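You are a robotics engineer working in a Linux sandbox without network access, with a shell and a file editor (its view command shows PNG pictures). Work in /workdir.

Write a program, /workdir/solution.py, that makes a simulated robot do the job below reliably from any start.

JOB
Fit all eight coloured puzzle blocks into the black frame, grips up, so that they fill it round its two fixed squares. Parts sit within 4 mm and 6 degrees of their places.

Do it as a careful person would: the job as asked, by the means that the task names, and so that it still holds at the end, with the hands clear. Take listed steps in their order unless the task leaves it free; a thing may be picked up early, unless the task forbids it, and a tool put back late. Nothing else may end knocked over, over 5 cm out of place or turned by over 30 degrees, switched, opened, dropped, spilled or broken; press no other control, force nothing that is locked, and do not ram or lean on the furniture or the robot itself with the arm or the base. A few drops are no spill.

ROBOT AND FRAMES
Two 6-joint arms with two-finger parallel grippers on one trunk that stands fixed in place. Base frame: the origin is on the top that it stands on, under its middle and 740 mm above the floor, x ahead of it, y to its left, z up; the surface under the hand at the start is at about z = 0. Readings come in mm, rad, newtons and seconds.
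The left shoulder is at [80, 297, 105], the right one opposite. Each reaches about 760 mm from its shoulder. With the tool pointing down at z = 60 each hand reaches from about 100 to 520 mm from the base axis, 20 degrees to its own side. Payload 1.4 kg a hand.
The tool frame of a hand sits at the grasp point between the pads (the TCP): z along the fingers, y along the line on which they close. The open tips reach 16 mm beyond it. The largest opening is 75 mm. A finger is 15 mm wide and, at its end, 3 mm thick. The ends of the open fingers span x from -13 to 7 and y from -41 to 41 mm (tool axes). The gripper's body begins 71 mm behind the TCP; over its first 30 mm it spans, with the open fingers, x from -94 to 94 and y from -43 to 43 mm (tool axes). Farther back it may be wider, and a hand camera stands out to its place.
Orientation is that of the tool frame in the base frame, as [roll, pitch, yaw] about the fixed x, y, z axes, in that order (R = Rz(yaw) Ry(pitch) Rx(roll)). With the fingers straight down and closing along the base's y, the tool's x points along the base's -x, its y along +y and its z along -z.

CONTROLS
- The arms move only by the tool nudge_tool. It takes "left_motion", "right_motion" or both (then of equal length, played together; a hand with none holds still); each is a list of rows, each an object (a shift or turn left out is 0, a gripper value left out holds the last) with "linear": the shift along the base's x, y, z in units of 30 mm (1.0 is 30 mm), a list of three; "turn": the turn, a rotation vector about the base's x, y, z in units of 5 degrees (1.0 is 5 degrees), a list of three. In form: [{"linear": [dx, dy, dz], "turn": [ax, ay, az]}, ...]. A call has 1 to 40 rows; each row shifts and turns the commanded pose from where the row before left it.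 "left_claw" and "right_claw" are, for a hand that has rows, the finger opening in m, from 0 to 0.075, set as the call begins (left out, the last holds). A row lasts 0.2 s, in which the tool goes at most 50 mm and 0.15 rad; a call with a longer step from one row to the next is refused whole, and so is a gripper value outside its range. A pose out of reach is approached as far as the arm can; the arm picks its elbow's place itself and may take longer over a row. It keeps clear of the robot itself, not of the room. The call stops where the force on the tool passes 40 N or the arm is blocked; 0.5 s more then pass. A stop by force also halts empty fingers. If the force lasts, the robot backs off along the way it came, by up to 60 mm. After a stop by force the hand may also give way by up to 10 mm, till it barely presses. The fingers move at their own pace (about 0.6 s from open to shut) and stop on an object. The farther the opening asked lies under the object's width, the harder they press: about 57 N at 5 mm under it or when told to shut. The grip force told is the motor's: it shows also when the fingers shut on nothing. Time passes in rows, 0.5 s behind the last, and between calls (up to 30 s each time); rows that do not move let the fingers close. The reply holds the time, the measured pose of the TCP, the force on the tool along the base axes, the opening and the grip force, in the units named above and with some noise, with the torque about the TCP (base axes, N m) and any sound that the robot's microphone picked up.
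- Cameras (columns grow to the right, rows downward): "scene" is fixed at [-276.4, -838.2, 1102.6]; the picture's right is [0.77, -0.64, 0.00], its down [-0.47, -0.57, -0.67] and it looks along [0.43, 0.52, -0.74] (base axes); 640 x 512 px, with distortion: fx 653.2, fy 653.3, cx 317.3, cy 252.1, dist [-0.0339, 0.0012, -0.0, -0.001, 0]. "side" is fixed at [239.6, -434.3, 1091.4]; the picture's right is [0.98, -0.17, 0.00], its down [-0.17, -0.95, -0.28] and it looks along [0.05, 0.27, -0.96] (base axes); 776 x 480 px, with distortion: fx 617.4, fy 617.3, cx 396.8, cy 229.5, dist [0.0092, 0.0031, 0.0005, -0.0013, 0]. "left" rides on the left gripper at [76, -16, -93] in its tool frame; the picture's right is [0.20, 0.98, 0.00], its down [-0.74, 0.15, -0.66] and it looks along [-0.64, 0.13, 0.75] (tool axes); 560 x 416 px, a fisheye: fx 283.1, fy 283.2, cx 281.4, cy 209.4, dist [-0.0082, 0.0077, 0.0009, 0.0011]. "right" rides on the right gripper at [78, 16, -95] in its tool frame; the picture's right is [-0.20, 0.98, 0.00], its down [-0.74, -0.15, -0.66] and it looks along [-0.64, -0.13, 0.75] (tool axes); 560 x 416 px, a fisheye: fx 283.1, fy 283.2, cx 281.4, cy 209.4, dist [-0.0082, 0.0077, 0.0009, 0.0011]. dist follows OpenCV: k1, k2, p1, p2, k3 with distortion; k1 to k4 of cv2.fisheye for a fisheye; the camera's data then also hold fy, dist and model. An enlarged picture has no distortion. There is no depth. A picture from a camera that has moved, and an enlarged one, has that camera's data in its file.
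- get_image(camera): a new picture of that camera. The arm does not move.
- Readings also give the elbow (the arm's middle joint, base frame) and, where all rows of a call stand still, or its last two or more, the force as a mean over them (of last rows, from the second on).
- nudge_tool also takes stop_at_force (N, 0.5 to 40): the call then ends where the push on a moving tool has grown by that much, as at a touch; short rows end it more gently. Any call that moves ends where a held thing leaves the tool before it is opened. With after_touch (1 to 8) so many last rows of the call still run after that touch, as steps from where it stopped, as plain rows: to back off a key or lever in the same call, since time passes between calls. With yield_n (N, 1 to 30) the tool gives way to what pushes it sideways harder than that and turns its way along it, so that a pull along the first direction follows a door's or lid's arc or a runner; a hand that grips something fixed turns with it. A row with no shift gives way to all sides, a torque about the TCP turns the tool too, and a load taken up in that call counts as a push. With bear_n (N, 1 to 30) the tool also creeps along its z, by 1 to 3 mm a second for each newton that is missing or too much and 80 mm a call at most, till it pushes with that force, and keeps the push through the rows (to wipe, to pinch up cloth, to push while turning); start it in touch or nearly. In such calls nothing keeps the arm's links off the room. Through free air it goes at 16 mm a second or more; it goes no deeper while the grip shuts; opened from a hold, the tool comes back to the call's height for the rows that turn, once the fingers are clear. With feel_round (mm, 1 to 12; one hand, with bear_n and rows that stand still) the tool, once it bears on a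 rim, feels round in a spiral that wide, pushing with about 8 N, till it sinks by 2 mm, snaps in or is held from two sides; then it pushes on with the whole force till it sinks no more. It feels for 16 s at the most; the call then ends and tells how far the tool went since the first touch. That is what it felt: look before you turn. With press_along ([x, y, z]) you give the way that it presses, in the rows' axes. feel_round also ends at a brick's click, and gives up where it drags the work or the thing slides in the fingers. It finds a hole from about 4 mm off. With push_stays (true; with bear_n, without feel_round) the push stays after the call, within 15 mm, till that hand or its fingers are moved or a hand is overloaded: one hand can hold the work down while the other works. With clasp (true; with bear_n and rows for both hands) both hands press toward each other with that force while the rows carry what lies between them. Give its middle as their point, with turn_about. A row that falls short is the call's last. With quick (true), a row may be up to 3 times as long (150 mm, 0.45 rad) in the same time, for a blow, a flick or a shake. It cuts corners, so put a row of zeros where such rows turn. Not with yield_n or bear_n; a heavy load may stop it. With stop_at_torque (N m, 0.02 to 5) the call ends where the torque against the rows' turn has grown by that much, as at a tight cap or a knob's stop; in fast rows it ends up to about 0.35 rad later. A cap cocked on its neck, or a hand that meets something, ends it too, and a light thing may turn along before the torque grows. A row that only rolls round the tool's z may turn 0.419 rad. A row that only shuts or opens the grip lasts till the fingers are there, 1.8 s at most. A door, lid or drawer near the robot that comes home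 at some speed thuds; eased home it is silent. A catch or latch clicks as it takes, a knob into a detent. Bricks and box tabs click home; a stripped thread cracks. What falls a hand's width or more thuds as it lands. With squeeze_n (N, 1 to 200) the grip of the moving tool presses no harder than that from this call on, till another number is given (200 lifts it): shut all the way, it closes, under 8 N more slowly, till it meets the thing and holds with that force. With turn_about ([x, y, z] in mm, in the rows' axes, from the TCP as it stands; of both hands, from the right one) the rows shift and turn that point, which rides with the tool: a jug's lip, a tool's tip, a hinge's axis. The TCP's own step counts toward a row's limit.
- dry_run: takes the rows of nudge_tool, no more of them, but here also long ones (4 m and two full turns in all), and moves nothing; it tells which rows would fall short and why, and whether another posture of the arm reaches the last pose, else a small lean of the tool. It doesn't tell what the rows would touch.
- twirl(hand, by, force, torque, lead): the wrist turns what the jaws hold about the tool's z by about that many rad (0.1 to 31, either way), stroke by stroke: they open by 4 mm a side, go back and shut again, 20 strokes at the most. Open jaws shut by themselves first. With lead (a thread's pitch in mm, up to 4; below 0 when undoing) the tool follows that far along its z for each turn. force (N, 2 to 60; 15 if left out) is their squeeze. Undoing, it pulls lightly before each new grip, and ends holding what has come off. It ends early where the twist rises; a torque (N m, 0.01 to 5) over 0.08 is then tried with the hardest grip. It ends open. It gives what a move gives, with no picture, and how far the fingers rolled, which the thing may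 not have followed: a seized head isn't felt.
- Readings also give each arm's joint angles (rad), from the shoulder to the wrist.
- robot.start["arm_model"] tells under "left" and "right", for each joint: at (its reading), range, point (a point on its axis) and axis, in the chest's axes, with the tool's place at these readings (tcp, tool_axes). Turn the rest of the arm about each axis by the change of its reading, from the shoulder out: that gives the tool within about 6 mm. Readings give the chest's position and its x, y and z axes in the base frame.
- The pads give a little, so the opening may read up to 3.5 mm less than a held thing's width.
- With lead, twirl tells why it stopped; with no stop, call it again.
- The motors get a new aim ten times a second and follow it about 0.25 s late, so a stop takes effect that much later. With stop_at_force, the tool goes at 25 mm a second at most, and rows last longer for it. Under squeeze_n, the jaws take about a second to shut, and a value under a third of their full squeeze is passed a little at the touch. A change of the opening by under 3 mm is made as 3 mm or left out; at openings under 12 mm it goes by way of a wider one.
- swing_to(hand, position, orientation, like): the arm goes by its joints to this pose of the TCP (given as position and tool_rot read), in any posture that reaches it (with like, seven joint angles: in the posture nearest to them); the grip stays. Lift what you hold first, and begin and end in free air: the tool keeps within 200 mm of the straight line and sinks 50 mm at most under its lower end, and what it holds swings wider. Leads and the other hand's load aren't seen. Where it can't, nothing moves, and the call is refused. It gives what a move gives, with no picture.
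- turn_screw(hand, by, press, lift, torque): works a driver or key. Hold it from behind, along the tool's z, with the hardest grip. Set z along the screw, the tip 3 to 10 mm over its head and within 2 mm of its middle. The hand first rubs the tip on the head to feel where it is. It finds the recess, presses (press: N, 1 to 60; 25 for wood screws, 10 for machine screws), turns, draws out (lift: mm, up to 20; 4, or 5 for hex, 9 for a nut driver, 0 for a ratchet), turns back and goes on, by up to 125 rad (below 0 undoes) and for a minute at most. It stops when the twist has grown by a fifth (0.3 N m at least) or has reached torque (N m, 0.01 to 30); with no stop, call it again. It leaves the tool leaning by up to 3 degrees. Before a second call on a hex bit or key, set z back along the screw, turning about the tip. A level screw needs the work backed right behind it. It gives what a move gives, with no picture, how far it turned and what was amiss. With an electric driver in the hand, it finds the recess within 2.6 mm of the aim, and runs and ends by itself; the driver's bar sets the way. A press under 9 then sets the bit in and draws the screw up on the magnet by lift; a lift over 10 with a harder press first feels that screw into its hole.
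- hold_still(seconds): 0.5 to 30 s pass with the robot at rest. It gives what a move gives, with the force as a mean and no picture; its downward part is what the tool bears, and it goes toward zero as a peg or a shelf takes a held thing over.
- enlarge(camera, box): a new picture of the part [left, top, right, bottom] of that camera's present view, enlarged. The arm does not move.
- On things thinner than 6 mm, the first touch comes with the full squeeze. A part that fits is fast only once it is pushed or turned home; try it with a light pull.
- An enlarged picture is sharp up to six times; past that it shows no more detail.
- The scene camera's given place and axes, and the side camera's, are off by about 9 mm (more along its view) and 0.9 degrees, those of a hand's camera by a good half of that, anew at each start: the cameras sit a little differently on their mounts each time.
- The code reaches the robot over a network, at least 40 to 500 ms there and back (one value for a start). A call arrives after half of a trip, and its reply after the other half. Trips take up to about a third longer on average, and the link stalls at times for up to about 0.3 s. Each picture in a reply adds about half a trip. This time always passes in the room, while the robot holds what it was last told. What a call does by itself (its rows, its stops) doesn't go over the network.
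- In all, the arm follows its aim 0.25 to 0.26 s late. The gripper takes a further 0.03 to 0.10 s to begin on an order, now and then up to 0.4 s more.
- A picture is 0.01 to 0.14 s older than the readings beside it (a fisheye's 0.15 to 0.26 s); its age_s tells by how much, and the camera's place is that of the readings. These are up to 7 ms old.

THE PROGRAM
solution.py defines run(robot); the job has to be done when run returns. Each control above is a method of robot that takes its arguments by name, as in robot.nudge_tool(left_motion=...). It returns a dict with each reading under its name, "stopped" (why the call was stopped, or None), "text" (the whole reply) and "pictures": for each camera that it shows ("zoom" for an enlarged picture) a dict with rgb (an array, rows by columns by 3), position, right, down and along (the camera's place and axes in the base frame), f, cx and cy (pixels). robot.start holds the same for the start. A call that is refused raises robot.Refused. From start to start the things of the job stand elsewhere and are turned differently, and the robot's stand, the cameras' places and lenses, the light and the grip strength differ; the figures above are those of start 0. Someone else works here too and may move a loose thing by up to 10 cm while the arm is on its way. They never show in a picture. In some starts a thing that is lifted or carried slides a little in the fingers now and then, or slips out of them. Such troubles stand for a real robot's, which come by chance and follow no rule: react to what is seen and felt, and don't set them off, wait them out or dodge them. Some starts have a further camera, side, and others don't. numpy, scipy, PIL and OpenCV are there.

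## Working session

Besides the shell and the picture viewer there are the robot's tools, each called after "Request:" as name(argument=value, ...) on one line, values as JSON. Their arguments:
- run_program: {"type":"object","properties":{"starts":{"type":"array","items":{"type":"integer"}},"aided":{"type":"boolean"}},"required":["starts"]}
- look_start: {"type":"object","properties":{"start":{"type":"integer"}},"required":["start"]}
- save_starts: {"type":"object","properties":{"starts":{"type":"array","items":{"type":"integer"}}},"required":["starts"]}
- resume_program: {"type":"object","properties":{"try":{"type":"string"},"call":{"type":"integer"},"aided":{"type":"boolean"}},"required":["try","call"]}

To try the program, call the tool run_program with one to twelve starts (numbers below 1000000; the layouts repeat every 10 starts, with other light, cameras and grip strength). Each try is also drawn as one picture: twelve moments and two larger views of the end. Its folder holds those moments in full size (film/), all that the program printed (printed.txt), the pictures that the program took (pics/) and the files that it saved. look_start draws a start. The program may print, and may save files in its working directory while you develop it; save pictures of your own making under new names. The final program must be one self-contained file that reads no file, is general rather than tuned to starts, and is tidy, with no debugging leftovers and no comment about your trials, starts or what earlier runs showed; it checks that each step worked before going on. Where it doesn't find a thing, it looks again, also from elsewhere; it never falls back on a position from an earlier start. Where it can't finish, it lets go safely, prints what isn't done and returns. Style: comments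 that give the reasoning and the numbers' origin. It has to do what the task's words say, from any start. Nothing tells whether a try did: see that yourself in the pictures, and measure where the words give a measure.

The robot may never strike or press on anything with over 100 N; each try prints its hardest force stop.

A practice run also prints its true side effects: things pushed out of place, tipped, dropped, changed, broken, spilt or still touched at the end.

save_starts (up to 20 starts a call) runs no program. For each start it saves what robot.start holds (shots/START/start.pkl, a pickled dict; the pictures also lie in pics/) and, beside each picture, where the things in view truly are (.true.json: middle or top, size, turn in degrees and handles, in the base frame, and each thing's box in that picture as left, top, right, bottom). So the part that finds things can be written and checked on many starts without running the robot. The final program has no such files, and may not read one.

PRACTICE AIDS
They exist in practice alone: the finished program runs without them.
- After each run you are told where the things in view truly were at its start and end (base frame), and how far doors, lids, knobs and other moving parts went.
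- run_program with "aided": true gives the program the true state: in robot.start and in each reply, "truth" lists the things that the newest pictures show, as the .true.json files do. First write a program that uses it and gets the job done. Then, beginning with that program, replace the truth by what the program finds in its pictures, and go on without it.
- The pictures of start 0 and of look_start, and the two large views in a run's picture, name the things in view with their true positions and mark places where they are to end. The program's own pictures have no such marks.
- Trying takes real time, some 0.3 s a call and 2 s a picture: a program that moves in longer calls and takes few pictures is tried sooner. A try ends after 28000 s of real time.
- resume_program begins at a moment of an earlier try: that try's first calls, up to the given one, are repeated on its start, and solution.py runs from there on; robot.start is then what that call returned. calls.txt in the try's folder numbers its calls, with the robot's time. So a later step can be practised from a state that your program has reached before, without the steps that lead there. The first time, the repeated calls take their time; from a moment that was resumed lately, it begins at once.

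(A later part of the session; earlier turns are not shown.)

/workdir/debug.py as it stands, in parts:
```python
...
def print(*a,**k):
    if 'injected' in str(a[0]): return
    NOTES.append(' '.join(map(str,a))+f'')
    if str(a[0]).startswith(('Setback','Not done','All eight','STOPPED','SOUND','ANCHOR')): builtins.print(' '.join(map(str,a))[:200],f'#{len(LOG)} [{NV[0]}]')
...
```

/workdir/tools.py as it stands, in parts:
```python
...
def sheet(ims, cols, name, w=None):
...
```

```bash
cd /workdir && sed -n 244,262p src/g_job.py; for s in 204 201; do echo == $s; cat runs/038_start$s/printed.txt | cut -c1-200 | head -30; cut -c1-220 runs/038_start$s/notes.txt | head -90; done
```

```text
                    spots.append((np.linalg.norm(at[:3, 3] - here) - 60 * ahead, at))
            spots.sort(key=lambda spot: spot[0])
            for room, (_, at) in itertools.product((50, 35, 22), spots):
                if (self.clearance(name, moved(at, cell_points(name))) > room and self.camera_is_clear(name, at, hold)
                        and self.strain(at @ hold) < 0.1 and self.direct_hold(name, at) is not None):
                    return at @ hold
        raise Setback("there is no free spot to set it down")

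    # ------------------------------------------------------------ taking and setting down
    def close_in(self, name, block):
        """Brings the fingertips beside a block's grip, looking again after each move.

        Returns the block's pose, the hold, and whether that is a direct one."""
        arm, missed, spread, height, hold = self.arm, self.missed[name], FAR, HOVER, None
        for _ in range(6):
            if hold is None:
                hold, direct = self.choose_hold(name, block)
                missed.append(block @ hold)  # till the fingers have it
                note("BLOCK", name, six(block), direct, np.degrees(np.pi - tilt_of(hold)), self.model.posture(block @ hold))
== 204
Setback with the teal block: it is not as it should be in the fingers #64 [12]
Not done: red, orange, yellow, green, teal, blue, purple, white not in the frame. #118 [20]
TEXT 1 ["left joints allow a turn about the tool's z of: [2.443, -1.92]"]
      go [-0.35 -0.23 -4.14  0.14 -0.31  1.8 ] [ 0.88  0.23  2.6   0.06 -0.28  0.12] #1
      go [-2.22 -4.35 -3.3   1.15 -1.49 -1.82] [ 1.81  0.51  5.84  0.06 -1.2  -0.01] #2
      go [ 0.18 -1.95 -3.97 -0.08  0.2  -1.99] [ 0.97  0.06  1.44 -0.01  0.34  0.12] #5
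      go [ 2.03  5.42 -2.61  5.65 -1.05 -2.47] [-0.77 -0.76 -0.98  0.08 -0.48  0.26] #9
   [1] inspect 1.00 fra 1.00/239
   [2] close fra 0.98/474
squares [(2, 2), (6, 5)] [0.17 0.46 1.   1.  ] #12
      go [  2.69   4.56 -14.8    7.16   3.82   0.62] [ 1.21 -0.67  1.37 -0.17  0.17  0.11] #13
   [3] inspect 0.98 yel 0.98/118
   [4] close yel 0.94/171
BANK yellow [-12.  48.  25.]
BLOCK yellow [ 548.38 -119.09    0.11   -0.1     0.21    0.43] False 52.67 [0.27 0.58 1.56 0.34 1.38 0.3 ] #15
      go [-1.39 -6.63  0.46  1.68 -3.52  0.54] [ 1.69 -0.88  2.42  0.22  0.21 -0.04] #16
   [5] close yel 0.87/198
take 35 [5.44 3.5  0.09 0.58 0.35 0.36] #17
      go [-1.89  0.7  -7.71  6.61 -0.87  1.02] [ 1.82  0.12  0.9  -0.01  0.04 -0.14] #19
   [6] close yel 0.85/198
take 7 [2.76 0.6  1.05 0.09 0.02 0.18] #20
      inch [ 0.   10.06  0.   -4.23  8.99 -0.  ] [ 4.4  21.66 12.8  16.68  9.6  11.6 ] #20
      inch [ 0.    2.27  0.   -0.    4.93 -4.69] [ 4.4  22.81 12.8  14.57  9.67 11.6 ] #21
      inch [ 0.    0.    0.   -0.    7.74 -5.83] [ 4.4  26.62 12.8  14.57 12.8  16.39] #22
      inch [ 0.    0.    0.    0.    2.65 -0.  ] [ 4.4  26.62 12.8  14.57 13.87 18.37] #23
      inch [ 0.    2.25  0.    1.77 -0.   -0.  ] [ 4.4  26.62 12.8  14.57 16.54 18.37] #24
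      inch [ 0.    1.95  0.    1.9   0.   -0.  ] [ 4.4  28.95 12.8  16.59 16.54 18.37] #25
      inch [ 0.    0.    0.    2.45 -0.   -0.  ] [ 4.4  30.7  12.8  19.   16.54 18.37] #26
      inch [ 0.    1.98  0.    2.24  0.   -0.  ] [ 4.4  30.7  12.8  21.35 16.54 18.37] #27
      inch [ 0.    0.    0.    2.39  0.   -0.  ] [ 4.4  31.11 12.8  20.59 16.54 18.37] #28
      inch [ 0.    1.92  0.    2.52 -2.25 -0.  ] [ 4.4  31.11 12.8  23.31 16.54 18.37] #29
      inch [ 0.    0.    0.    2.41 -0.   -0.  ] [ 4.4  33.92 12.8  29.1  15.57 18.37] #30
      inch [ 0.    2.01  0.    2.44 -2.16  0.  ] [ 4.4  33.92 12.8  31.12 15.57 18.37] #31
at grip [-0.59  1.36  0.02 -0.16 -0.61 -0.55] #32
gripped 12.10 #33
      go [-1.35 -8.9   0.54 -7.92 -1.73 -4.9 ] [ 4.81 -1.32  2.7   0.31  0.87  0.41] #34
   [7] close yel 0.87/190
held [  3.44  11.22  -0.34  21.06  -0.56 -11.05] #35
      go [-1.81 -6.61  2.63 -6.72 -4.51 -0.16] [ 2.65 -0.12  1.22  0.16  0.62  0.06] #36
      go [-0.72 -9.2  -2.05  4.97 -0.44  1.53] [ 3.04 -0.14  2.2  -0.02  0.36 -0.05] #37
      inch [ 0.   49.07  0.    0.    0.   -0.  ] [ 4.4  17.35 12.8  17.65  9.6  11.6 ] #37
      inch [ 0.   38.53  0.   -0.    0.   -0.  ] [ 4.4  15.4  12.8  17.65  9.6  11.6 ] #38
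      inch [ 0.   27.98  0.   -0.   -0.   -0.  ] [ 4.4  14.14 12.8  17.65  9.6  11.6 ] #39
      inch [ 0.   18.93  0.   -1.51 -0.    0.  ] [ 4.4  13.59 12.8  17.65  9.6  11.6 ] #40
      inch [ 0.    7.49  0.   -0.    0.   -0.  ] [ 4.4  11.56 12.8  16.24  9.6  11.6 ] #41
      inch [ 0.    6.29  0.    0.    2.28 -0.  ] [ 4.4  18.84 12.8  16.24  9.6  11.6 ] #42
      inch [ 0.    6.27  0.    0.    3.37 -0.  ] [ 4.4  26.21 12.8  16.24 14.36 11.6 ] #43
      inch [ 0.    5.92  0.    0.    0.   -0.  ] [ 4.4  33.69 12.8  16.24 12.77 11.6 ] #44
      go [ 0.33 -2.69  0.94  3.97  1.66 -0.76] [-0.47  0.01  0.73 -0.08 -0.13  0.03] #47
      go [ 3.73 -3.97 -6.25 -0.89  4.61 -2.41] [ 3.75 -1.05  2.6  -0.13  0.63  0.3 ] #48
   [8] inspect 0.93 tea 0.93/197
   [9] close tea 0.89/235
BANK teal [-35.  56.  25.]
BLOCK teal [ 724.81 -353.03   -2.28   -0.02    0.06   -2.84] False 59.55 [-0.14  0.94  1.16  0.03  1.46  0.49] #50
      go [-2.68 -3.27 -5.2  -1.55 -3.26  0.27] [ 4.76 -1.3   1.13  0.32  0.48 -0.02] #51
   [10] close tea 0.76/218
take 35 [13.54  3.44  0.58  0.4   0.75  0.4 ] #52
      go [ -1.24   1.08 -18.32   9.12   0.82  -1.15] [ 5.75 -1.92  0.66  0.12  0.46  0.09] #54
   [11] close tea 0.83/212
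take 7 [6.53 1.93 0.23 0.58 0.19 0.37] #55
      inch [  0.     7.29   0.   -20.44   2.47 -22.04] [ 4.4  26.67 12.8  18.15  9.6  11.6 ] #55
      inch [  0.     4.26   0.    -9.94   3.27 -13.05] [ 4.4  31.34 12.8  24.48  7.99 17.59] #56
      inch [ 0.   -2.67  0.    0.    2.09  5.65] [ 4.4  27.95 12.8  22.79 12.48 12.88] #57
      inch [ 0.  -2.3  0.   0.   0.   0. ] [ 4.4  31.   12.8  22.79 12.68 15.01] #58
      inch [ 0.   -1.67  0.    0.   -0.    0.  ] [ 4.4  33.02 12.8  22.79 12.68 15.01] #59
      inch [ 0.   -1.97  0.    0.    0.    0.  ] [ 4.4  35.3  12.8  22.79 12.68 15.01] #60
      inch [ 0. -0.  0.  0.  0.  0.] [ 4.4  36.25 12.8  22.79 12.68 15.01] #61
at grip [ 0.83 -0.23  0.42  0.13 -1.15 -1.38] #61
gripped 11.70 #62
      go [-0.04 -8.79 -3.17 -9.16  1.29 -4.4 ] [ 8.01 -3.7   1.88  0.46  1.11  0.4 ] #63
   [12] close tea 0.44/144
Setback with the teal block: it is not as it should be in the fingers
      go [ 0.39 -4.96  0.56  0.53  0.46 -1.28] [ 2.11 -1.37  1.27  0.09  0.2   0.11] #66
      go [ 1.48 -5.57 -1.92 -0.34 -1.52  1.23] [-0.85 -0.57  2.19  0.44 -0.1   0.03] #68
      go [-1.01 -5.1  -2.43 -2.9  -3.35 -1.14] [-0.44 -1.74  2.27  0.59 -0.21  0.04] #69
      inch [ 0.   65.76  0.   -0.    3.62 -0.  ] [ 4.4  15.18 12.8  12.57  9.6  11.6 ] #69
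      inch [ 0.   55.71  0.   -0.    2.14  0.  ] [ 4.4  17.52 12.8  12.57  9.76 11.6 ] #70
      inch [ 0.  39.1  0.  -0.   2.   0. ] [ 4.4  10.96 12.8  12.57  8.8  11.6 ] #71
      inch [ 0.   34.72  0.   -2.08  0.   -0.  ] [ 4.4  21.79 12.8  12.57  9.77 11.6 ] #72
      inch [ 0.   21.7   0.   -2.34  2.4   0.  ] [ 4.4  20.23 12.8  15.08  9.77 11.6 ] #73
      inch [ 0.   20.74  0.   -0.    4.04  0.  ] [ 4.4  30.97 12.8  16.51  9.   11.6 ] #74
      go [-0.28 -2.86 -3.78  0.71  0.24 -0.94] [-0.01 -0.86  1.8   0.34 -0.    0.06] #77
      go [-3.48 -9.76  6.6  -9.38 -0.54  0.31] [ 0.74  1.09  1.39 -0.    0.71 -0.21] #78
   [13] inspect 1.00 fra 1.00/242
   [14] close fra 0.98/410
      go [ -3.32   0.24  -6.61  -0.3   -9.76 -10.84] [2.21 0.41 1.15 0.46 0.38 0.45] #81
   [15] inspect 0.97 blu 0.97/115
   [16] close blu 0.85/189
BANK blue [35. 56. 25.]
BLOCK blue [ 593.94 -447.49    0.98    0.04    0.02   -0.12] False 59.55 [-0.16  0.55  1.79 -0.1   2.09  0.91] #83
      go [ -0.07  -4.96   2.04 -10.61   1.15   0.14] [ 2.9  -2.51  0.82  0.48  0.47 -0.39] #84
   [17] close blu 0.74/193
== 201
Setback with the green block: the fingers missed its grip #59 [11]
Not done: red, orange, yellow, green, teal, blue, purple, white not in the frame. #139 [25]
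TEXT 1 ["left joints allow a turn about the tool's z of: [2.269, -1.92]"]
      go [-0.04 -4.78  1.13 -3.42 -1.14 -0.88] [ 0.38  0.23  2.7   0.   -0.23 -0.05] #1
      go [ 0.   -5.85 -9.22  3.93  1.   -0.69] [ 2.27  0.15  7.74 -0.06 -0.97  0.05] #2
      go [ 2.8  -4.66 -0.62  0.28  0.13 -2.36] [ 0.08 -0.8   1.62  0.02  0.28  0.29] #5
      go [ -3.99   8.81 -14.5    6.15  -0.4    1.07] [ 1.83  1.36  0.19 -0.02 -0.03 -0.28] #9
   [1] inspect 1.00 fra 1.00/229
   [2] close fra 0.97/381
squares [(2, 2), (6, 5)] [0.02 0.24 1.   1.  ] #12
      go [-2.49  0.72 -8.95  2.63 -0.56  1.81] [ 2.13  1.03  1.54 -0.04  0.32 -0.23] #13
   [3] inspect 0.93 yel 0.93/186
   [4] close yel 0.90/232
BANK yellow [12. 56. 25.]
BLOCK yellow [ 606.35 -220.46   14.75   -0.04   -0.01    2.03] False 59.55 [-0.09  0.72  1.44  0.24  0.74 -0.21] #15
      go [-4.02  0.04 -8.13  8.48 -8.36 -4.06] [2.11 0.19 1.9  0.28 0.16 0.11] #16
   [5] close yel 0.89/212
take 35 [0.05 1.88 7.87 1.28 1.99 2.17] #17
      go [-3.43 -1.59  0.37  0.86  4.4  -2.07] [ 0.2   1.97  1.51 -0.41  0.03  0.04] #19
   [6] close yel 0.86/205
take 7 [0.76 0.05 2.12 0.5  0.02 0.07] #20
      inch [ 0.    6.7   0.   18.28 13.22 -5.75] [ 4.4  22.4  12.8  18.34  9.6  11.6 ] #20
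      inch [ 0.    2.73  0.    6.89  5.92 -6.5 ] [ 4.4  26.34 12.8  22.97 13.13 16.38] #21
      inch [ 0.   -0.    0.    5.36  6.39 -5.43] [ 4.4  26.12 12.8  24.46 14.05 17.23] #22
      inch [  0.    -2.05   0.   -11.79   6.76   0.  ] [ 4.4  26.12 12.8  11.46 20.04 13.93] #23
      inch [ 0.   -0.    0.   -0.   -4.21 -0.  ] [ 4.4  27.19 12.8  12.35 14.77 13.93] #24
      inch [ 0.   -0.    0.   -0.   -2.83  0.  ] [ 4.4  27.19 12.8  12.35 18.15 13.93] #25
      inch [ 0.   -0.    0.   -1.87  3.98  0.  ] [ 4.4  27.19 12.8  12.35 10.91 13.93] #26
      inch [ 0.   -0.    0.    0.    3.77  0.  ] [ 4.4  27.19 12.8  11.46 15.24 13.93] #27
      inch [ 0.   -0.    0.   -0.    3.18  0.  ] [ 4.4  27.19 12.8  11.46 19.94 13.93] #28
      inch [ 0.   -0.    0.   -0.   -8.91  0.  ] [ 4.4  27.19 12.8  11.46  9.09 13.93] #29
      inch [  0.    -0.     0.    -0.   -10.24   0.  ] [ 4.4  27.19 12.8  11.46 21.48 13.93] #30
      inch [ 0.   -0.    0.   -1.77  2.22  5.42] [ 4.4  27.19 12.8  11.46 15.22 13.93] #31
at grip [ 0.48  0.32  0.27  0.1   0.79 -0.08] #32
gripped 11.90 #33
      go [ -0.74  -7.02  -4.73   6.56 -10.13  -3.81] [ 4.25 -2.37  1.97  0.49  0.32  0.42] #34
   [7] close yel 0.88/180
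held [ 10.81  -0.54  -1.12  -0.27 -20.58   8.6 ] #35
      go [ 4.16  1.58 -3.42 -0.64 -3.85 -4.35] [ 1.42 -1.82 -0.68  0.42  0.15  0.39] #36
      go [ 3.55 -6.9  -3.86  2.24 -3.01 -1.67] [ 3.71 -1.7   0.85  0.3   0.48  0.32] #37
      inch [ 0.   54.93  0.    0.    0.   -0.  ] [ 4.4  15.42 12.8  18.04  9.6  11.6 ] #37
      inch [ 0.   41.31  0.   -0.    0.   -0.  ] [ 4.4  11.75 12.8  18.04  9.6  11.6 ] #38
      inch [ 0.   32.28  0.   -2.26 -0.   -0.  ] [ 4.4  13.22 12.8  18.04  9.6  11.6 ] #39
      inch [ 0.   24.81  0.   -2.61 -3.33 -0.  ] [ 4.4  16.53 12.8  19.63  9.6  11.6 ] #40
      inch [ 0.   20.71  0.    6.81 -6.77  0.  ] [ 4.4  23.96 12.8  11.28 10.51 11.6 ] #41
      inch [ 0.   16.44  0.   12.7  -4.06  0.  ] [ 4.4  31.28 12.8  20.55 13.33 11.6 ] #42
      go [-0.71 -3.    2.45 -0.38  5.13 -1.9 ] [-0.19  1.06  0.63 -0.33  0.03  0.1 ] #45
      go [-2.73  1.08 -4.8   0.64  1.69  0.26] [ 1.05  1.46  0.58 -0.15  0.17 -0.16] #46
   [8] inspect 0.95 gre 0.95/195
   [9] close gre 0.83/224
BANK green [-35.  58.  25.]
BLOCK green [504.65 -96.57  11.35  -0.04  -0.02   2.98] False 61.30 [0.69 0.47 1.88 0.18 2.54 1.38] #48
      go [ 2.9  -2.64 -2.33  4.9   6.96  1.61] [ 1.35 -0.92  1.33  0.05  0.31 -0.03] #49
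   [10] close gre 0.76/224
take 35 [1.83 4.27 7.38 2.95 0.41 1.  ] #50
      go [ 3.79 -5.06 -2.86 -2.81 -0.41  0.79] [ 0.93 -3.46  2.53  0.51 -0.07 -0.45] #52
   [11] close gre 0.83/209
take 7 [0.53 3.97 1.51 0.34 0.39 0.5 ] #53
      inch [  0.    10.74   0.   -10.39 -15.14   8.8 ] [ 4.4  20.22 12.8  18.28  9.6  11.6 ] #53
      inch [  0.     0.     0.    -6.85 -14.36   4.2 ] [ 4.4  20.34 12.8  21.91 17.04 12.07] #54
      inch [ 0.    0.    0.    1.56 -1.87  0.  ] [ 4.4  20.34 12.8  18.05 18.06 15.13] #55
      inch [ 0.   -0.    0.    1.87 -3.5   5.52] [ 4.4  20.34 12.8  20.35 19.93 15.13] #56
      inch [ 0.   -0.    0.    0.   -6.27 -0.  ] [ 4.4  20.34 12.8  16.02 24.   13.83] #57
at grip [-0.02 -0.16  0.01 -0.3   0.51  1.01] #58
gripped 0.00 #59
Setback with the green block: the fingers missed its grip
      go [ 2.42 -7.52 -1.34  4.79  4.26 -1.95] [ 2.49 -1.54  2.22  0.2   0.18 -0.02] #61
      go [-2.96 -0.18 -5.8   2.44  0.18 -1.3 ] [ 0.84  1.13  1.37 -0.04  0.2  -0.09] #63
   [12] inspect 1.00 fra 1.00/243
   [13] close fra 0.98/355
      go [ 3.81 -3.25  2.06  5.1  -1.15  1.22] [-1.42 -1.96  1.16  0.14 -0.22  0.13] #66
   [14] inspect 0.99 gre 0.99/158
   [15] close gre 0.82/171
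BANK green [12. 52. 25.]
BLOCK green [ 515.63 -104.37   12.08    0.     -0.03    0.22] False 56.08 [0.67 0.69 1.4  0.9  2.56 1.96] #68
      go [ 4.61 -3.4  -6.78  6.75  9.55  5.31] [ 2.03 -2.9   3.04  0.48  0.33 -0.33] #69
   [16] close gre 0.82/201
take 35 [3.23 6.74 5.02 3.3  0.48 0.68] #70
BANK green [35. 58. 25.]
BLOCK green [ 504.2  -107.72    8.54    0.01    0.03    0.19] False 61.30 [0.65 0.46 1.86 0.24 2.48 1.37] #70
      go [-1.38 -7.78  0.99 -0.36  1.05 -3.75] [ 2.97 -1.12  0.98  0.17  0.15 -0.15] #71
   [17] close gre 0.75/230
take 35 [7.08 2.23 1.2  0.27 1.21 0.22] #72
      go [-2.8   0.86 -3.23  9.72  5.19  3.63] [ 1.6   1.36 -1.1  -0.43  0.3   0.05] #74
   [18] close gre 0.87/195
take 7 [1.05 1.25 1.61 0.43 0.32 0.08] #75
      inch [ 0.   20.15  0.   -1.99 13.63 -0.  ] [ 4.4  20.39 12.8  18.29  9.6  11.6 ] #75
      inch [ 0.   17.13  0.   -4.16 16.94 -0.  ] [ 4.4  26.13 12.8  17.09 15.97 11.6 ] #76
      inch [ 0.   11.41  0.    5.32 16.14 -0.  ] [ 4.4  28.82 12.8  13.07 24.   11.6 ] #77
      inch [ 0.    0.    0.    0.    3.01 -7.52] [ 4.4  23.86 12.8  15.78 16.67 11.6 ] #78
      inch [ 0.    0.    0.    0.    3.06 -0.  ] [ 4.4  23.86 12.8  15.78 20.37 15.42] #79
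      inch [ 0.    0.    0.    0.    2.83 -0.  ] [ 4.4  23.86 12.8  15.78 20.95 15.42] #80
```

```bash
cd /workdir && cat src/d_arm.py
```

```text
# ---------------------------------------------------------------- the arm
# The joints, from 0 to 5: base, shoulder, elbow, and the wrist's pitch, yaw and roll.
ELBOW = 0.45  # the elbow is straight at 0.24, and near there the robot no longer follows the rows
# How far each joint trails its aim, measured by turning it slowly to and fro. At the tool that is up to 10 mm.
FRICTION = np.array([5.5, 24, 16, 15, 12, 14.5]) / 1000
LOOKOUT = 150  # the hand's height for looking round, with the fingertips well above what lies on the table
# The trunk stands 300 mm from the arm's base, at a bearing of 1.7. By the robot's dry runs, the hand at that height
# is clear of it up to the bearing BESIDE, and passes between base and trunk at the radius DRAWN_IN.
BESIDE, BEHIND, DRAWN_IN = 1.35, 1.65, 150


def pointing(place, heading, lean):
    """A tool pose with the fingers down, leaning toward the heading; the camera trails them."""
    return pose(place, heading * UP) @ pose(turn=(0, np.pi - lean, 0))


def heading_of(tool):
    return yaw_of(tool @ pointing(0, 0, 0))


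class Kinematics:
    """The six turning joints of one arm, from robot.start["arm_model"]."""

    def __init__(self, start, side):
        model, chest = start["arm_model"][side], np.array(start["chest position"])
        self.used = [i for i, (low, high) in enumerate(model["range"]) if high > low]
        self.zero = np.array(model["at"])[self.used]
        self.low, self.high = np.array(model["range"])[self.used].T
        self.low[2] = ELBOW
        self.points = np.array(model["point"])[self.used] + chest
        self.axes = unit(np.array(model["axis"])[self.used])
        self.tool = pose(np.array(model["tcp"]) + chest)
        self.tool[:3, :3] = Rotation.from_matrix(np.array(model["tool_axes"]).T).as_matrix()

    def chain(self, joints):
        """The tool's pose, and each joint's point and axis."""
        T, points, axes = np.eye(4), np.zeros((6, 3)), np.zeros((6, 3))
        for i, angle in enumerate(joints - self.zero):
            points[i], axes[i] = T[:3, :3] @ self.points[i] + T[:3, 3], T[:3, :3] @ self.axes[i]
            step = pose(turn=self.axes[i] * angle)
            step[:3, 3] = self.points[i] - step[:3, :3] @ self.points[i]
            T = T @ step
        return T @ self.tool, points, axes

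    def forward(self, joints):
        return self.chain(joints)[0]

    def solve(self, goal, joints, margin=0.0):
        """Joint angles for a pose, starting from the given ones, and the miss that is left.

        A damped Newton iteration, in which a turn counts as the shift it gives 200 mm away."""
        lever, last = np.array([1, 1, 1, 200, 200, 200]), np.inf
        low, high = self.low + margin, self.high - margin
        for _ in range(40):
            T, points, axes = self.chain(joints)
            miss = lever * np.r_[goal[:3, 3] - T[:3, 3], cv2.Rodrigues(goal[:3, :3] @ T[:3, :3].T)[0].ravel()]
            size = np.linalg.norm(miss)
            if size < 0.005 or abs(last - size) < 0.002 * size:
                break
            J = np.r_[np.cross(axes, T[:3, 3] - points).T, axes.T] * lever[:, None]
            for _ in range(2):
                step = np.linalg.solve(J.T @ J + 20 * np.eye(6), J.T @ miss)
                J[:, np.where(step < 0, joints <= low, joints >= high)] = 0  # do without a joint at its end
            joints = np.clip(joints + step / max(1, np.abs(step).max() / 0.5), low, high)
            last = size
        return joints, size

    def posture(self, goal):
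        """Joint angles for a pose with some travel to spare in every joint, or None."""
        seed = np.array([self.bearing(goal[:3, 3]), 0.5, 1.3, 1.3, np.pi / 2, 0.0])  # elbow up, fingers down
        tool, points, _ = self.chain(seed)
        links = np.linalg.norm(np.diff(points[[1, 2, 3, 5]], axis=0), axis=1)
        wrist = moved(goal @ inverse(tool), points[5])
        if np.linalg.norm(wrist - self.at(self.radius(points[1]), self.bearing(wrist), points[1, 2])) > links.sum():
            return None  # beyond the outstretched arm; that spares the search
        joints, miss = self.solve(goal, seed, margin=0.07)
        return joints if miss < 0.5 else None

    def fine_turns(self, goal, point, joints):
        """The turns of shoulder and wrist that give a point of the tool its place at a pose, and the tool its yaw."""
        turns, chosen = np.zeros(6), [1, 3, 4, 5]
        for _ in range(3):
            T, points, axes = self.chain(joints + turns)
            J = np.r_[np.cross(axes, moved(T, point) - points).T, axes.T[2:]]
            miss = np.r_[moved(goal, point) - moved(T, point), turn_of(goal @ inverse(T))[2]]
            turns[chosen] += np.linalg.lstsq(J[:, chosen], miss, rcond=None)[0]
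        return turns

    def bearing(self, point):
        """With the radius and the height, a point's place round the axis of the arm's base."""
        return np.arctan2(*(point - self.points[0])[1::-1])

    def radius(self, point):
        return np.hypot(*(point - self.points[0])[:2])

    def at(self, radius, bearing, z):
        return np.array([*(self.points[0, :2] + radius * np.array([np.cos(bearing), np.sin(bearing)])), z])

    def tipped(self, tool, height):
        """The pose to which the shoulder joint alone lifts the tool by about that height."""
        bearing = self.bearing(tool[:3, 3])
        pivot = self.at(self.radius(self.points[1]), bearing, self.points[1, 2])
        turn = np.array([np.sin(bearing), -np.cos(bearing), 0]) * height / np.hypot(*(tool[:3, 3] - pivot)[:2])
        return pose(pivot, turn) @ pose(-pivot) @ tool

    def raised(self, tool, height):
        """A pose that much higher: straight up near the base; far out the reach would not last for that."""
        return pose(height * UP) @ tool if self.radius(tool[:3, 3]) < 340 else self.tipped(tool, height)


def row(shift, turn):
    """A row as the robot takes it, in units of 30 mm and 5 degrees."""
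    return {"linear": (shift / 30).tolist(), "turn": (np.degrees(turn) / 5).tolist()}


class Setback(Exception):
    """A step did not work; the block has to be looked for afresh."""


class Bump(Setback):
    """The arm has met something."""


class Arm:
    """Moves one arm by its joints. Friction leaves each joint short of its aim, so the aims lead by as much."""

    def __init__(self, robot, side):
        self.robot, self.side = robot, side
        self.model = Kinematics(robot.start, side)
        self.read(robot.start)
        self.aim = self.joints  # the commanded posture, which no reading tells

    def read(self, reply):
        side = self.side
        self.tool = pose(reply[side + "_position"])
        self.tool[:3, :3] = Rotation.from_euler("xyz", reply[side + "_tool_rot"]).as_matrix()
        # The pose is told more finely than the joint angles are.
        self.angles = list(reply[side + "_joint angles"])
        self.joints = self.model.solve(self.tool, np.array(self.angles)[self.model.used])[0]
        self.opening = reply[side + "_grip_width"]

    def friction(self, joints):
        """How far the joints trail in a posture: more, the farther shoulder and wrist hold their weight out."""
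        tool = self.model.forward(joints)
        lever = self.model.radius(moved(tool, -70 * UP))
        return FRICTION * [1, 0.1 + lever / 465, 1, 1 + 0.6 * np.hypot(*tool[:2, 2]), 1, 1]

    def anchor(self):
        """Rows only shift the commanded pose; a swing to where the tool stands sets it outright."""
        aim = self.joints
        with contextlib.suppress(self.robot.Refused):
            self.read(self.robot.swing_to(hand=self.side, position=self.tool[:3, 3].tolist(), like=self.angles,
                                          orientation=Rotation.from_matrix(self.tool[:3, :3]).as_euler("xyz").tolist()))
            self.aim = aim

    def steps(self, aims):
        """The shifts and turns that take the commanded pose from one joint aim to the next."""
        poses = [self.model.forward(joints) for joints in (self.aim, *aims)]
        return [(b[:3, 3] - a[:3, 3], turn_of(b @ inverse(a))) for a, b in zip(poses, poses[1:])]

    def play(self, aims, opening=None):
        """Runs through joint aims, a row each, or several where one would be too long."""
        rows = []
        for shift, turn in self.steps(aims):
            # The robot takes 50 mm and 0.15 rad a row, and 40 rows a call.
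            count = int(max(np.linalg.norm(shift) / 45, np.linalg.norm(turn) / 0.14)) + 1
            rows += [row(shift / count, turn / count)] * count
        claw = {} if opening is None else {self.side + "_claw": opening / 1000}
        for first in range(0, len(rows), 40):
            reply = self.robot.nudge_tool(**{self.side + "_motion": rows[first:first + 40]}, **claw)
            self.read(reply)
            if reply["stopped"]:
                self.aim = self.joints
                raise (Setback if "left the tool" in reply["stopped"] else Bump)(reply["stopped"])
        self.aim = aims[-1]
        if "leant on" in reply["text"]:
            raise Bump("the arm has touched something")

    def follow(self, path, opening=None, lead=None):
        """Takes the joints themselves along a path of postures and leaves them at rest."""
        path = np.array(path)
        way = np.sign(np.diff(path, axis=0, prepend=[self.joints])) * (np.abs(path - self.joints).max(0) > 0.001)
        leads = way * ([self.friction(joints) for joints in path] if lead is None else lead)
        aims = np.clip(path + leads, self.model.low, self.model.high)
        # The slack is taken up first, so that all joints set off together, and given back last, so that none creeps.
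        self.play([self.joints + 0.7 * leads[0], *aims, aims[-1], aims[-1], path[-1]], opening)

    def line(self, first, goal, pace):
        """Postures from one to a pose, about `pace` mm apart; the tool swings round the base and eases in and out."""
        model = self.model
        last = model.posture(goal)
        last = model.solve(goal, first, margin=0.05)[0] if last is None else last
        places = [model.forward(joints)[:3, 3] for joints in (first, last)]
        ends = [(model.radius(place), model.bearing(place), place[2]) for place in places]
        length = max(np.linalg.norm(places[1] - places[0]), 250 * np.abs(last - first).max())
        path = []
        for share in (1 - np.cos(np.linspace(0, np.pi, int(1.2 * length / pace) + 4)[1:-1])) / 2:
            joints = first + share * (last - first)
            between = model.forward(joints)
            between[:3, 3] = model.at(*np.average(ends, 0, [1 - share, share]))
            fitted, miss = model.solve(between, joints, margin=0.03)
            path.append(fitted if miss < 1 else joints)
        return path + [last]

    def way(self, goals, pace):
        """Postures through some poses. The hand draws in to pass the trunk or the other hand, and rolls elsewhere."""
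        model, ends = self.model, (self.tool, goals[0])
        bearings = np.array([model.bearing(tool[:3, 3]) for tool in ends])
        leftmost, most = ends[bearings.argmax()], bearings.max()
        if most > BEHIND and bearings.min() < (BESIDE + BEHIND) / 2:
            roll = pose(turn=(most - heading_of(leftmost)) * UP)
            goals = [pointing(model.at(DRAWN_IN, bearing, LOOKOUT), bearing, 0.1) @ roll
                     for bearing in np.maximum(bearings, BESIDE)] + goals
        elif leftmost[1, 3] > 50 and np.ptp(bearings) > 0.3:
            # This point lies 150 mm short of the trunk, and 250 mm short of the other hand.
            bearing = min(most, 1.2)
            place = model.at(330, bearing, max(tool[2, 3] for tool in ends))
            goals = [pose(place, (bearing - most) * UP) @ pose(-leftmost[:3, 3]) @ leftmost] + goals
        path = [self.joints]
        for goal in goals:
            path += self.line(path[-1], goal, pace)
        return path[1:]

    def is_clear(self, goals):
        """Whether the way through some poses is clear of the robot itself. Near its parts, a dry run tells."""
        place = goals[-1][:3, 3]
        if self.model.radius(place) > 250 and self.model.bearing(place) < BESIDE - 0.25 and place[1] < 0:
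            return True  # far from the arm's base, the trunk and the other hand
        path = self.way(goals, pace=80)
        rows = [row(*step) for step in self.steps(path[::-(len(path) // 40 + 1)][::-1])]
        text = self.robot.dry_run(**{self.side + "_motion": rows})["text"]
        note("      dry", self.model.radius(place), np.degrees(self.model.bearing(place)), path[-1], len(rows), text[:150])
        return "would meet" not in text

    def go(self, goal, opening=None, pace=25):
        """A move through free air. Where it falls short by more than friction explains, the aim is set anew."""
        self.follow(self.way([goal], pace), opening)
        note("      go", (self.aim - self.joints) * 1000, six(inverse(goal) @ self.tool) * [1, 1, 1, 57, 57, 57])
        short = np.abs(self.aim - self.joints).max()
        if short > 0.025:
            self.anchor()
        if short > 0.3:
            raise Setback("the robot itself is in the arm's way")

    def inch(self, goal, point, lower=True):
        """Works a point of the tool to its place at a nearby pose, 4 mm at a time. Tells whether it got there.

        Base and elbow stick the worst, so they rest. The wrist sets place and yaw, and the shoulder the
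        height; without `lower` the wrist only makes ready for that. A joint that falls short is led
        farther the next time, up to a push of about 5 N."""
        friction, lever = self.friction(self.joints), self.model.radius(self.tool[:3, 3])
        # A turn is not made that is worth under 1 mm in height, or 0.3 mm across.
        lead, least = 0.8 * friction, [1, 1.0 / lever if lower else 1, 1, 0.0015, 0.0018, 0.004]
        for _ in range(12):
            turns = self.model.fine_turns(goal, point, self.joints)
            turns *= np.abs(turns) > least
            note("      inch", turns * 1000, lead * 1000)
            if not turns.any():
                return True
            turns /= max(1, abs(turns[1]) * lever / 4, np.abs(turns).max() / 0.03)
            target = self.joints + turns
            self.follow(np.linspace(self.joints, target, 3 + int(np.abs(turns).max() / 0.008))[1:], lead=lead)
            short = np.sign(turns) * (target - self.joints)
            blocked = (lead >= friction + 0.012) & (short > 0.7 * np.abs(turns))
            if blocked[1] or (blocked.any() and not turns[1]):
                break
            lead = np.clip(lead + 1.2 * short, 0.5 * friction, friction + 0.012)
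        return False

    def grip(self, opening):
        """Moves the fingers while the joints rest, for a second: they take 0.6 s, and may begin 0.4 s late."""
        self.play([self.joints] * 5, opening)
```

```bash
cd /workdir && cat ds.py tools.py | head -60; ls runs/038_start204 runs/038_start204/ov | head -50
```

```text
from dev import *
import re
def ovf(f):
    tag,d,B,cam=pickle.load(open(f,'rb'))
    v=View.__new__(View); v.__dict__.update(d); v.maps={}; v.rgb=cv2.imdecode(d['rgb'],-1).astype(np.float32); v.masked=cv2.imdecode(d['masked'],-1)
    return tag,v,B,cam
_fx={}
def solid_of(f,n):
    if n!='frame': return BLOCKS[n]
    d=f.split('/ov/')[0]
    if d not in _fx:
        m=re.findall(r'squares (\[.*?\])',open(d+('/notes.txt' if os.path.exists(d+'/notes.txt') else '/printed.txt')).read()); _fx[d]=frame_solid(eval(m[-1]) if m else [])
    return _fx[d]
def files(pat='runs/01[346]_start*'): return sorted(glob.glob(pat+'/ov/*.pkl'))
def short(f): return f[5:].replace('_start','/').replace('/ov/',':')[:-4]
import pickle, json, numpy as np, cv2
def load(n): return pickle.load(open(f'/workdir/shots/{n}/start.pkl','rb'))
def truth(n):
    import glob
    out={}
    for f in glob.glob(f'/workdir/shots/{n}/pics/*.true.json'):
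        for t in json.load(open(f))['things']:
            out[(t['name'],tuple(t['centre']))]=t
    return list(out.values())
def sheet(ims, cols, name, w=None):
    H=max(i.shape[0] for i in ims); W=max(i.shape[1] for i in ims)
    rows=(len(ims)+cols-1)//cols
    o=np.zeros((rows*H,cols*W,3),np.uint8)
    for k,i in enumerate(ims):
        r,c=divmod(k,cols); o[r*H:r*H+i.shape[0],c*W:c*W+i.shape[1]]=i
    if w: o=cv2.resize(o,(w,int(o.shape[0]*w/o.shape[1])),interpolation=cv2.INTER_AREA)
    cv2.imwrite(name,o[...,::-1])
runs/038_start204:
calls.txt
film
film.png
log.pkl
notes.txt
ov
pics
printed.txt
solution.py

runs/038_start204/ov:
001.jpg
001.pkl
002.jpg
002.pkl
003.jpg
003.pkl
004.jpg
004.pkl
005.jpg
005.pkl
006.jpg
006.pkl
007.jpg
007.pkl
008.jpg
008.pkl
009.jpg
009.pkl
010.jpg
010.pkl
011.jpg
011.pkl
012.jpg
012.pkl
013.jpg
013.pkl
014.jpg
014.pkl
015.jpg
015.pkl
016.jpg
016.pkl
017.jpg
017.pkl
018.jpg
018.pkl
019.jpg
019.pkl
```

```bash
cd /workdir && python3 -c "
from tools import *
ims=[cv2.imread(f)[...,::-1] for f in ['runs/038_start204/ov/011.jpg','runs/038_start204/ov/012.jpg','runs/038_start204/ov/007.jpg','runs/038_start201/ov/010.jpg','runs/038_start201/ov/011.jpg','runs/038_start201/ov/018.jpg']]
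print([i.shape for i in ims])
sheet(ims,3,'tmp_a.png',1600)"
```

```text
[(560, 560, 3), (560, 560, 3), (560, 560, 3), (560, 560, 3), (560, 560, 3), (560, 560, 3)]
```

View /workdir/tmp_a.png

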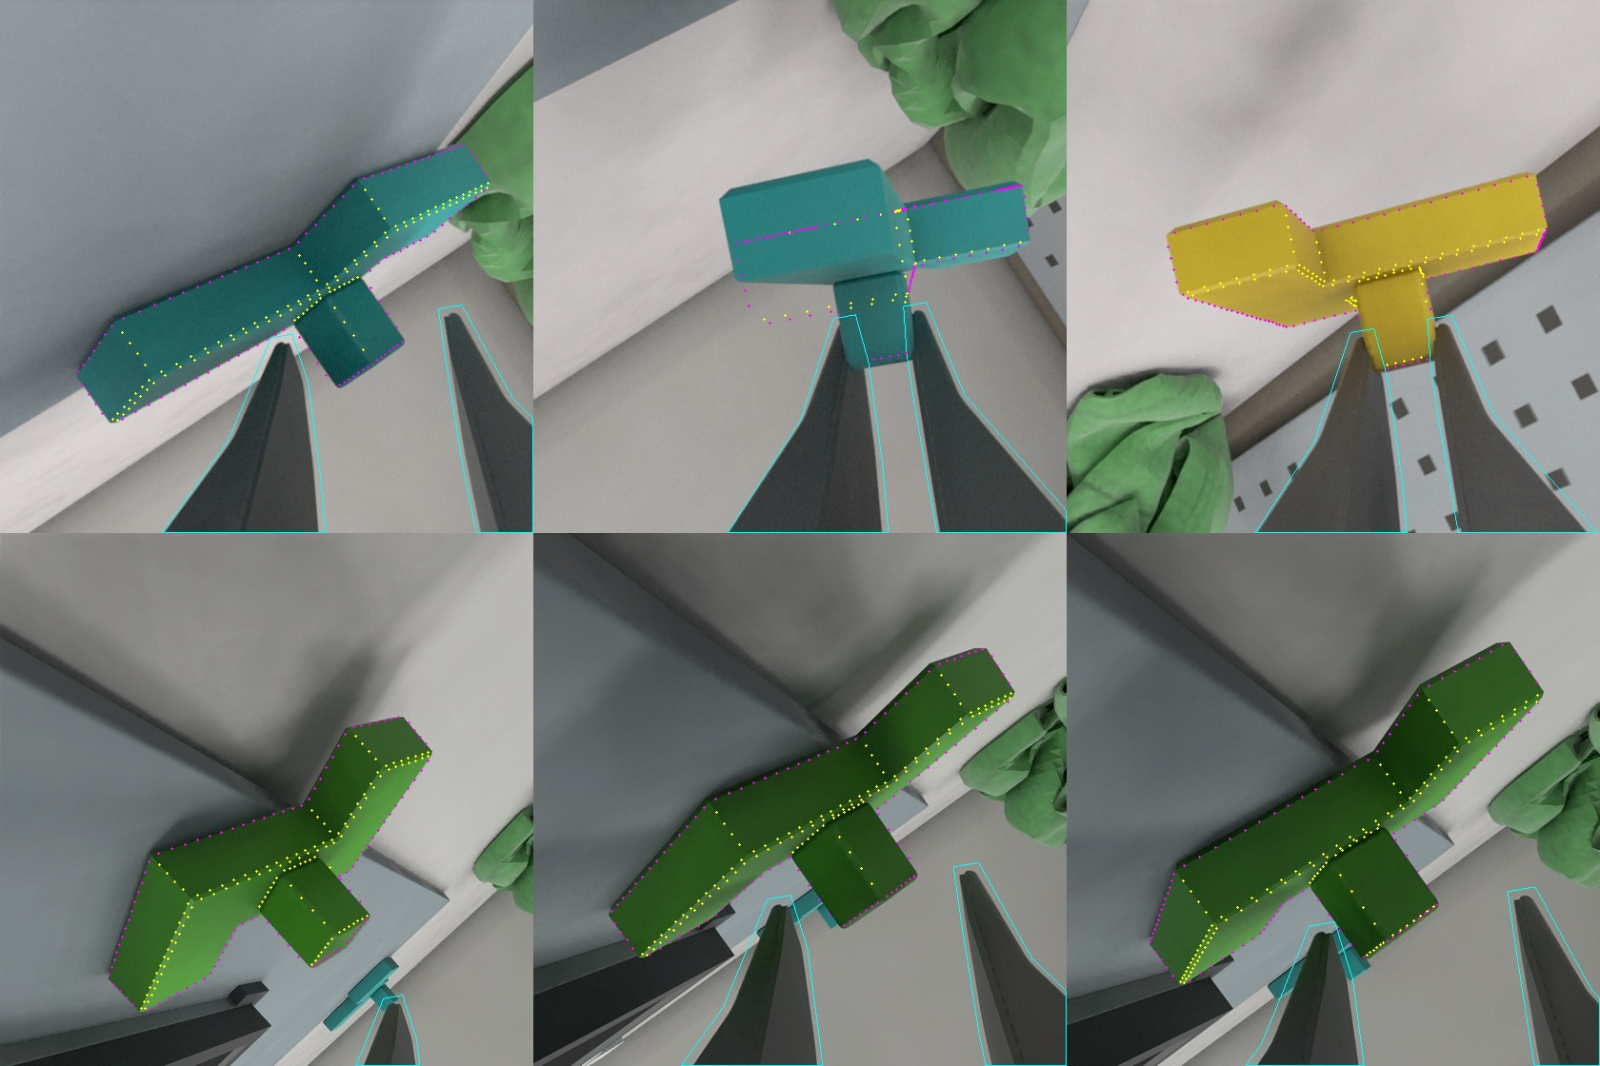

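```bash
cd /workdir && for d in runs/0[123]*_start*; do if grep -q "left the tool" $d/printed.txt 2>/dev/null; then inj=$(grep -c "INJECT\|inject" $d/solution.py); echo "$d inj=$inj n=$(grep -c 'left the tool' $d/printed.txt) $(grep -a 'All eight\|Not done' $d/printed.txt | cut -c1-70)"; fi; done; ls -d runs/* | wc -l; sed -n 1,110p src/a_geom.py
```

```text
runs/014_start8 inj=0 n=4 All eight blocks are in the frame.
runs/016_start3 inj=0 n=2 All eight blocks are in the frame.
runs/017_start11 inj=0 n=2 All eight blocks are in the frame. #489 [111]
runs/018_start23 inj=3 n=2 All eight blocks are in the frame. #1014 [245]
runs/020_start29 inj=3 n=2 Not done: blue, white not in the frame. #1670 [400]
runs/021_start33 inj=1 n=2 All eight blocks are in the frame. #428 [103]
runs/022_start59 inj=1 n=2 All eight blocks are in the frame. #466 [109]
runs/023_start108 inj=0 n=1 All eight blocks are in the frame.
runs/028_start44 inj=1 n=2 Not done: white not in the frame. #976 [172]
runs/030_start41 inj=1 n=4 All eight blocks are in the frame. #976 [176]
runs/030_start43 inj=1 n=2 All eight blocks are in the frame. #775 [148]
runs/030_start44 inj=1 n=2 All eight blocks are in the frame. #800 [156]
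runs/031_start70 inj=1 n=2 All eight blocks are in the frame. #917 [173]
runs/031_start79 inj=1 n=2 All eight blocks are in the frame. #829 [144]
runs/035_start203 inj=0 n=1 All eight blocks are in the frame.
runs/035_start213 inj=0 n=1 All eight blocks are in the frame.
135
"""Fits the eight puzzle blocks into the black frame, with the right arm.

The blocks have under a millimetre of play, while the arm's readings are off by several millimetres and degrees.
So nothing is placed by readings alone. Solid models of the parts are fitted to the edges in the hand camera's
pictures; that tells how a block stands to the fingers and to the frame, and the readings only carry it over
short moves.

1. Find where the hand's camera sits, by the fingertips.
2. Find the frame and its two fixed squares, and solve the puzzle for them.
3. For each block: find it and take it by its grip. Where no hold reaches both the block and its place, set it
   down nearer and take it anew. Line it up over its hole, sink it, let go, and look whether it is seated.
4. With the hand clear, look over all eight.

A step that fails its check raises Setback: the hand backs off, and frame and block are looked for afresh.
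Lengths are in mm and angles in rad.
"""
import contextlib
import copy
import itertools

import cv2
import numpy as np
from scipy.optimize import least_squares
from scipy.spatial import cKDTree
from scipy.spatial.transform import Rotation

# ---------------------------------------------------------------- the parts
# Their shapes, sizes and colours were measured in the cameras' pictures.
CELL, COLUMNS, ROWS = 20.0, 7, 6  # the frame's grid: eight blocks of five cells and two fixed squares make 42
GAP = 0.41  # each part stays this far inside its cells, so neighbours have twice as much play
# Heights over a block's underside: of its sides' lower and upper edge, its top, and its grip's top.
FOOT, THICK, TOP, TALL = 1.3, 10.6, 11.25, 27.45
CHAMFER, GRIP = 0.45, 6.3  # the width of the chamfer round its top, and half that of its square grip
WALL, RIM, BEVEL = 9.95, 11.05, 1.35  # the frame's wall: thickness, height, and the lead-in along its inner edge
BOARD = np.array([335.0, 140.0])  # half the length and width of the board; the frame is held in its middle
BOARD_Z, FLOOR_Z = 8.0, 13.0  # the heights of the board and of the frame's floor over the table
# Each block's cells as seen from above, with its grip on (0, 0).
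SHAPES = {
    "red": [(0, 0), (-1, 0), (1, 0), (2, 0), (0, 1)],
    "orange": [(0, 0), (-1, 0), (1, 0), (-1, 1), (1, 1)],
    "yellow": [(0, 0), (0, 1), (-1, -1), (0, -1), (1, -1)],
    "green": [(0, 0), (-1, 0), (1, 0), (1, 1), (-1, -1)],
    "teal": [(0, 0), (1, 0), (2, 0), (0, -1), (-1, -1)],
    "blue": [(0, 0), (-1, 0), (1, 0), (0, -1), (1, -1)],
    "purple": [(0, 0), (0, 1), (0, -1), (-1, -1), (-2, -1)],
    "white": [(0, 0), (1, 0), (-1, 0), (-2, 0), (1, -1)],
}
HUES = {"red": 2, "orange": 23, "yellow": 48, "green": 108, "teal": 175, "blue": 212, "purple": 268}  # degrees
UP = np.array([0.0, 0.0, 1.0])


# ---------------------------------------------------------------- rigid poses (4 x 4)
def pose(shift=(0, 0, 0), turn=(0, 0, 0)):
    """A pose from a shift and a rotation vector."""
    T = np.eye(4)
    T[:3, :3] = cv2.Rodrigues(np.array(turn, float))[0]
    T[:3, 3] = shift
    return T


def inverse(T):
    out = np.eye(4)
    out[:3, :3] = T[:3, :3].T
    out[:3, 3] = -T[:3, :3].T @ T[:3, 3]
    return out


def moved(T, points):
    return np.asarray(points) @ T[:3, :3].T + T[:3, 3]


def turn_of(T):
    return Rotation.from_matrix(T[:3, :3]).as_rotvec()


def six(T):
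    """A pose's shift and rotation vector."""
    return np.r_[T[:3, 3], turn_of(T)]


def yaw_of(T):
    return np.arctan2(T[1, 0] - T[0, 1], T[0, 0] + T[1, 1])


def tilt_of(T):
    return np.arccos(np.clip(T[2, 2], -1, 1))


def unit(v):
    return v / (np.linalg.norm(v, axis=-1, keepdims=True) + 1e-12)


# ---------------------------------------------------------------- solid models
def rectangle(x, y, half_x, half_y):
    return np.array([[x - half_x, y - half_y], [x + half_x, y - half_y],
                     [x + half_x, y + half_y], [x - half_x, y + half_y]])


def outline(cells, inset):
    """The corners of a block's outline, anticlockwise, so far inside its cells."""
    after = {}  # for each corner on the outline the next one, in half cells
    for x, y in cells:
        for dx, dy in ((0, -1), (1, 0), (0, 1), (-1, 0)):
            if (x + dx, y + dy) not in cells:
                after[2 * x + dx + dy, 2 * y + dy - dx] = (2 * x + dx - dy, 2 * y + dy + dx)
    ring = [min(after)]
    while after[ring[-1]] != ring[0]:
        ring.append(after[ring[-1]])
    ring = np.array(ring, float)
    way = np.sign(np.roll(ring, -1, 0) - ring)
```

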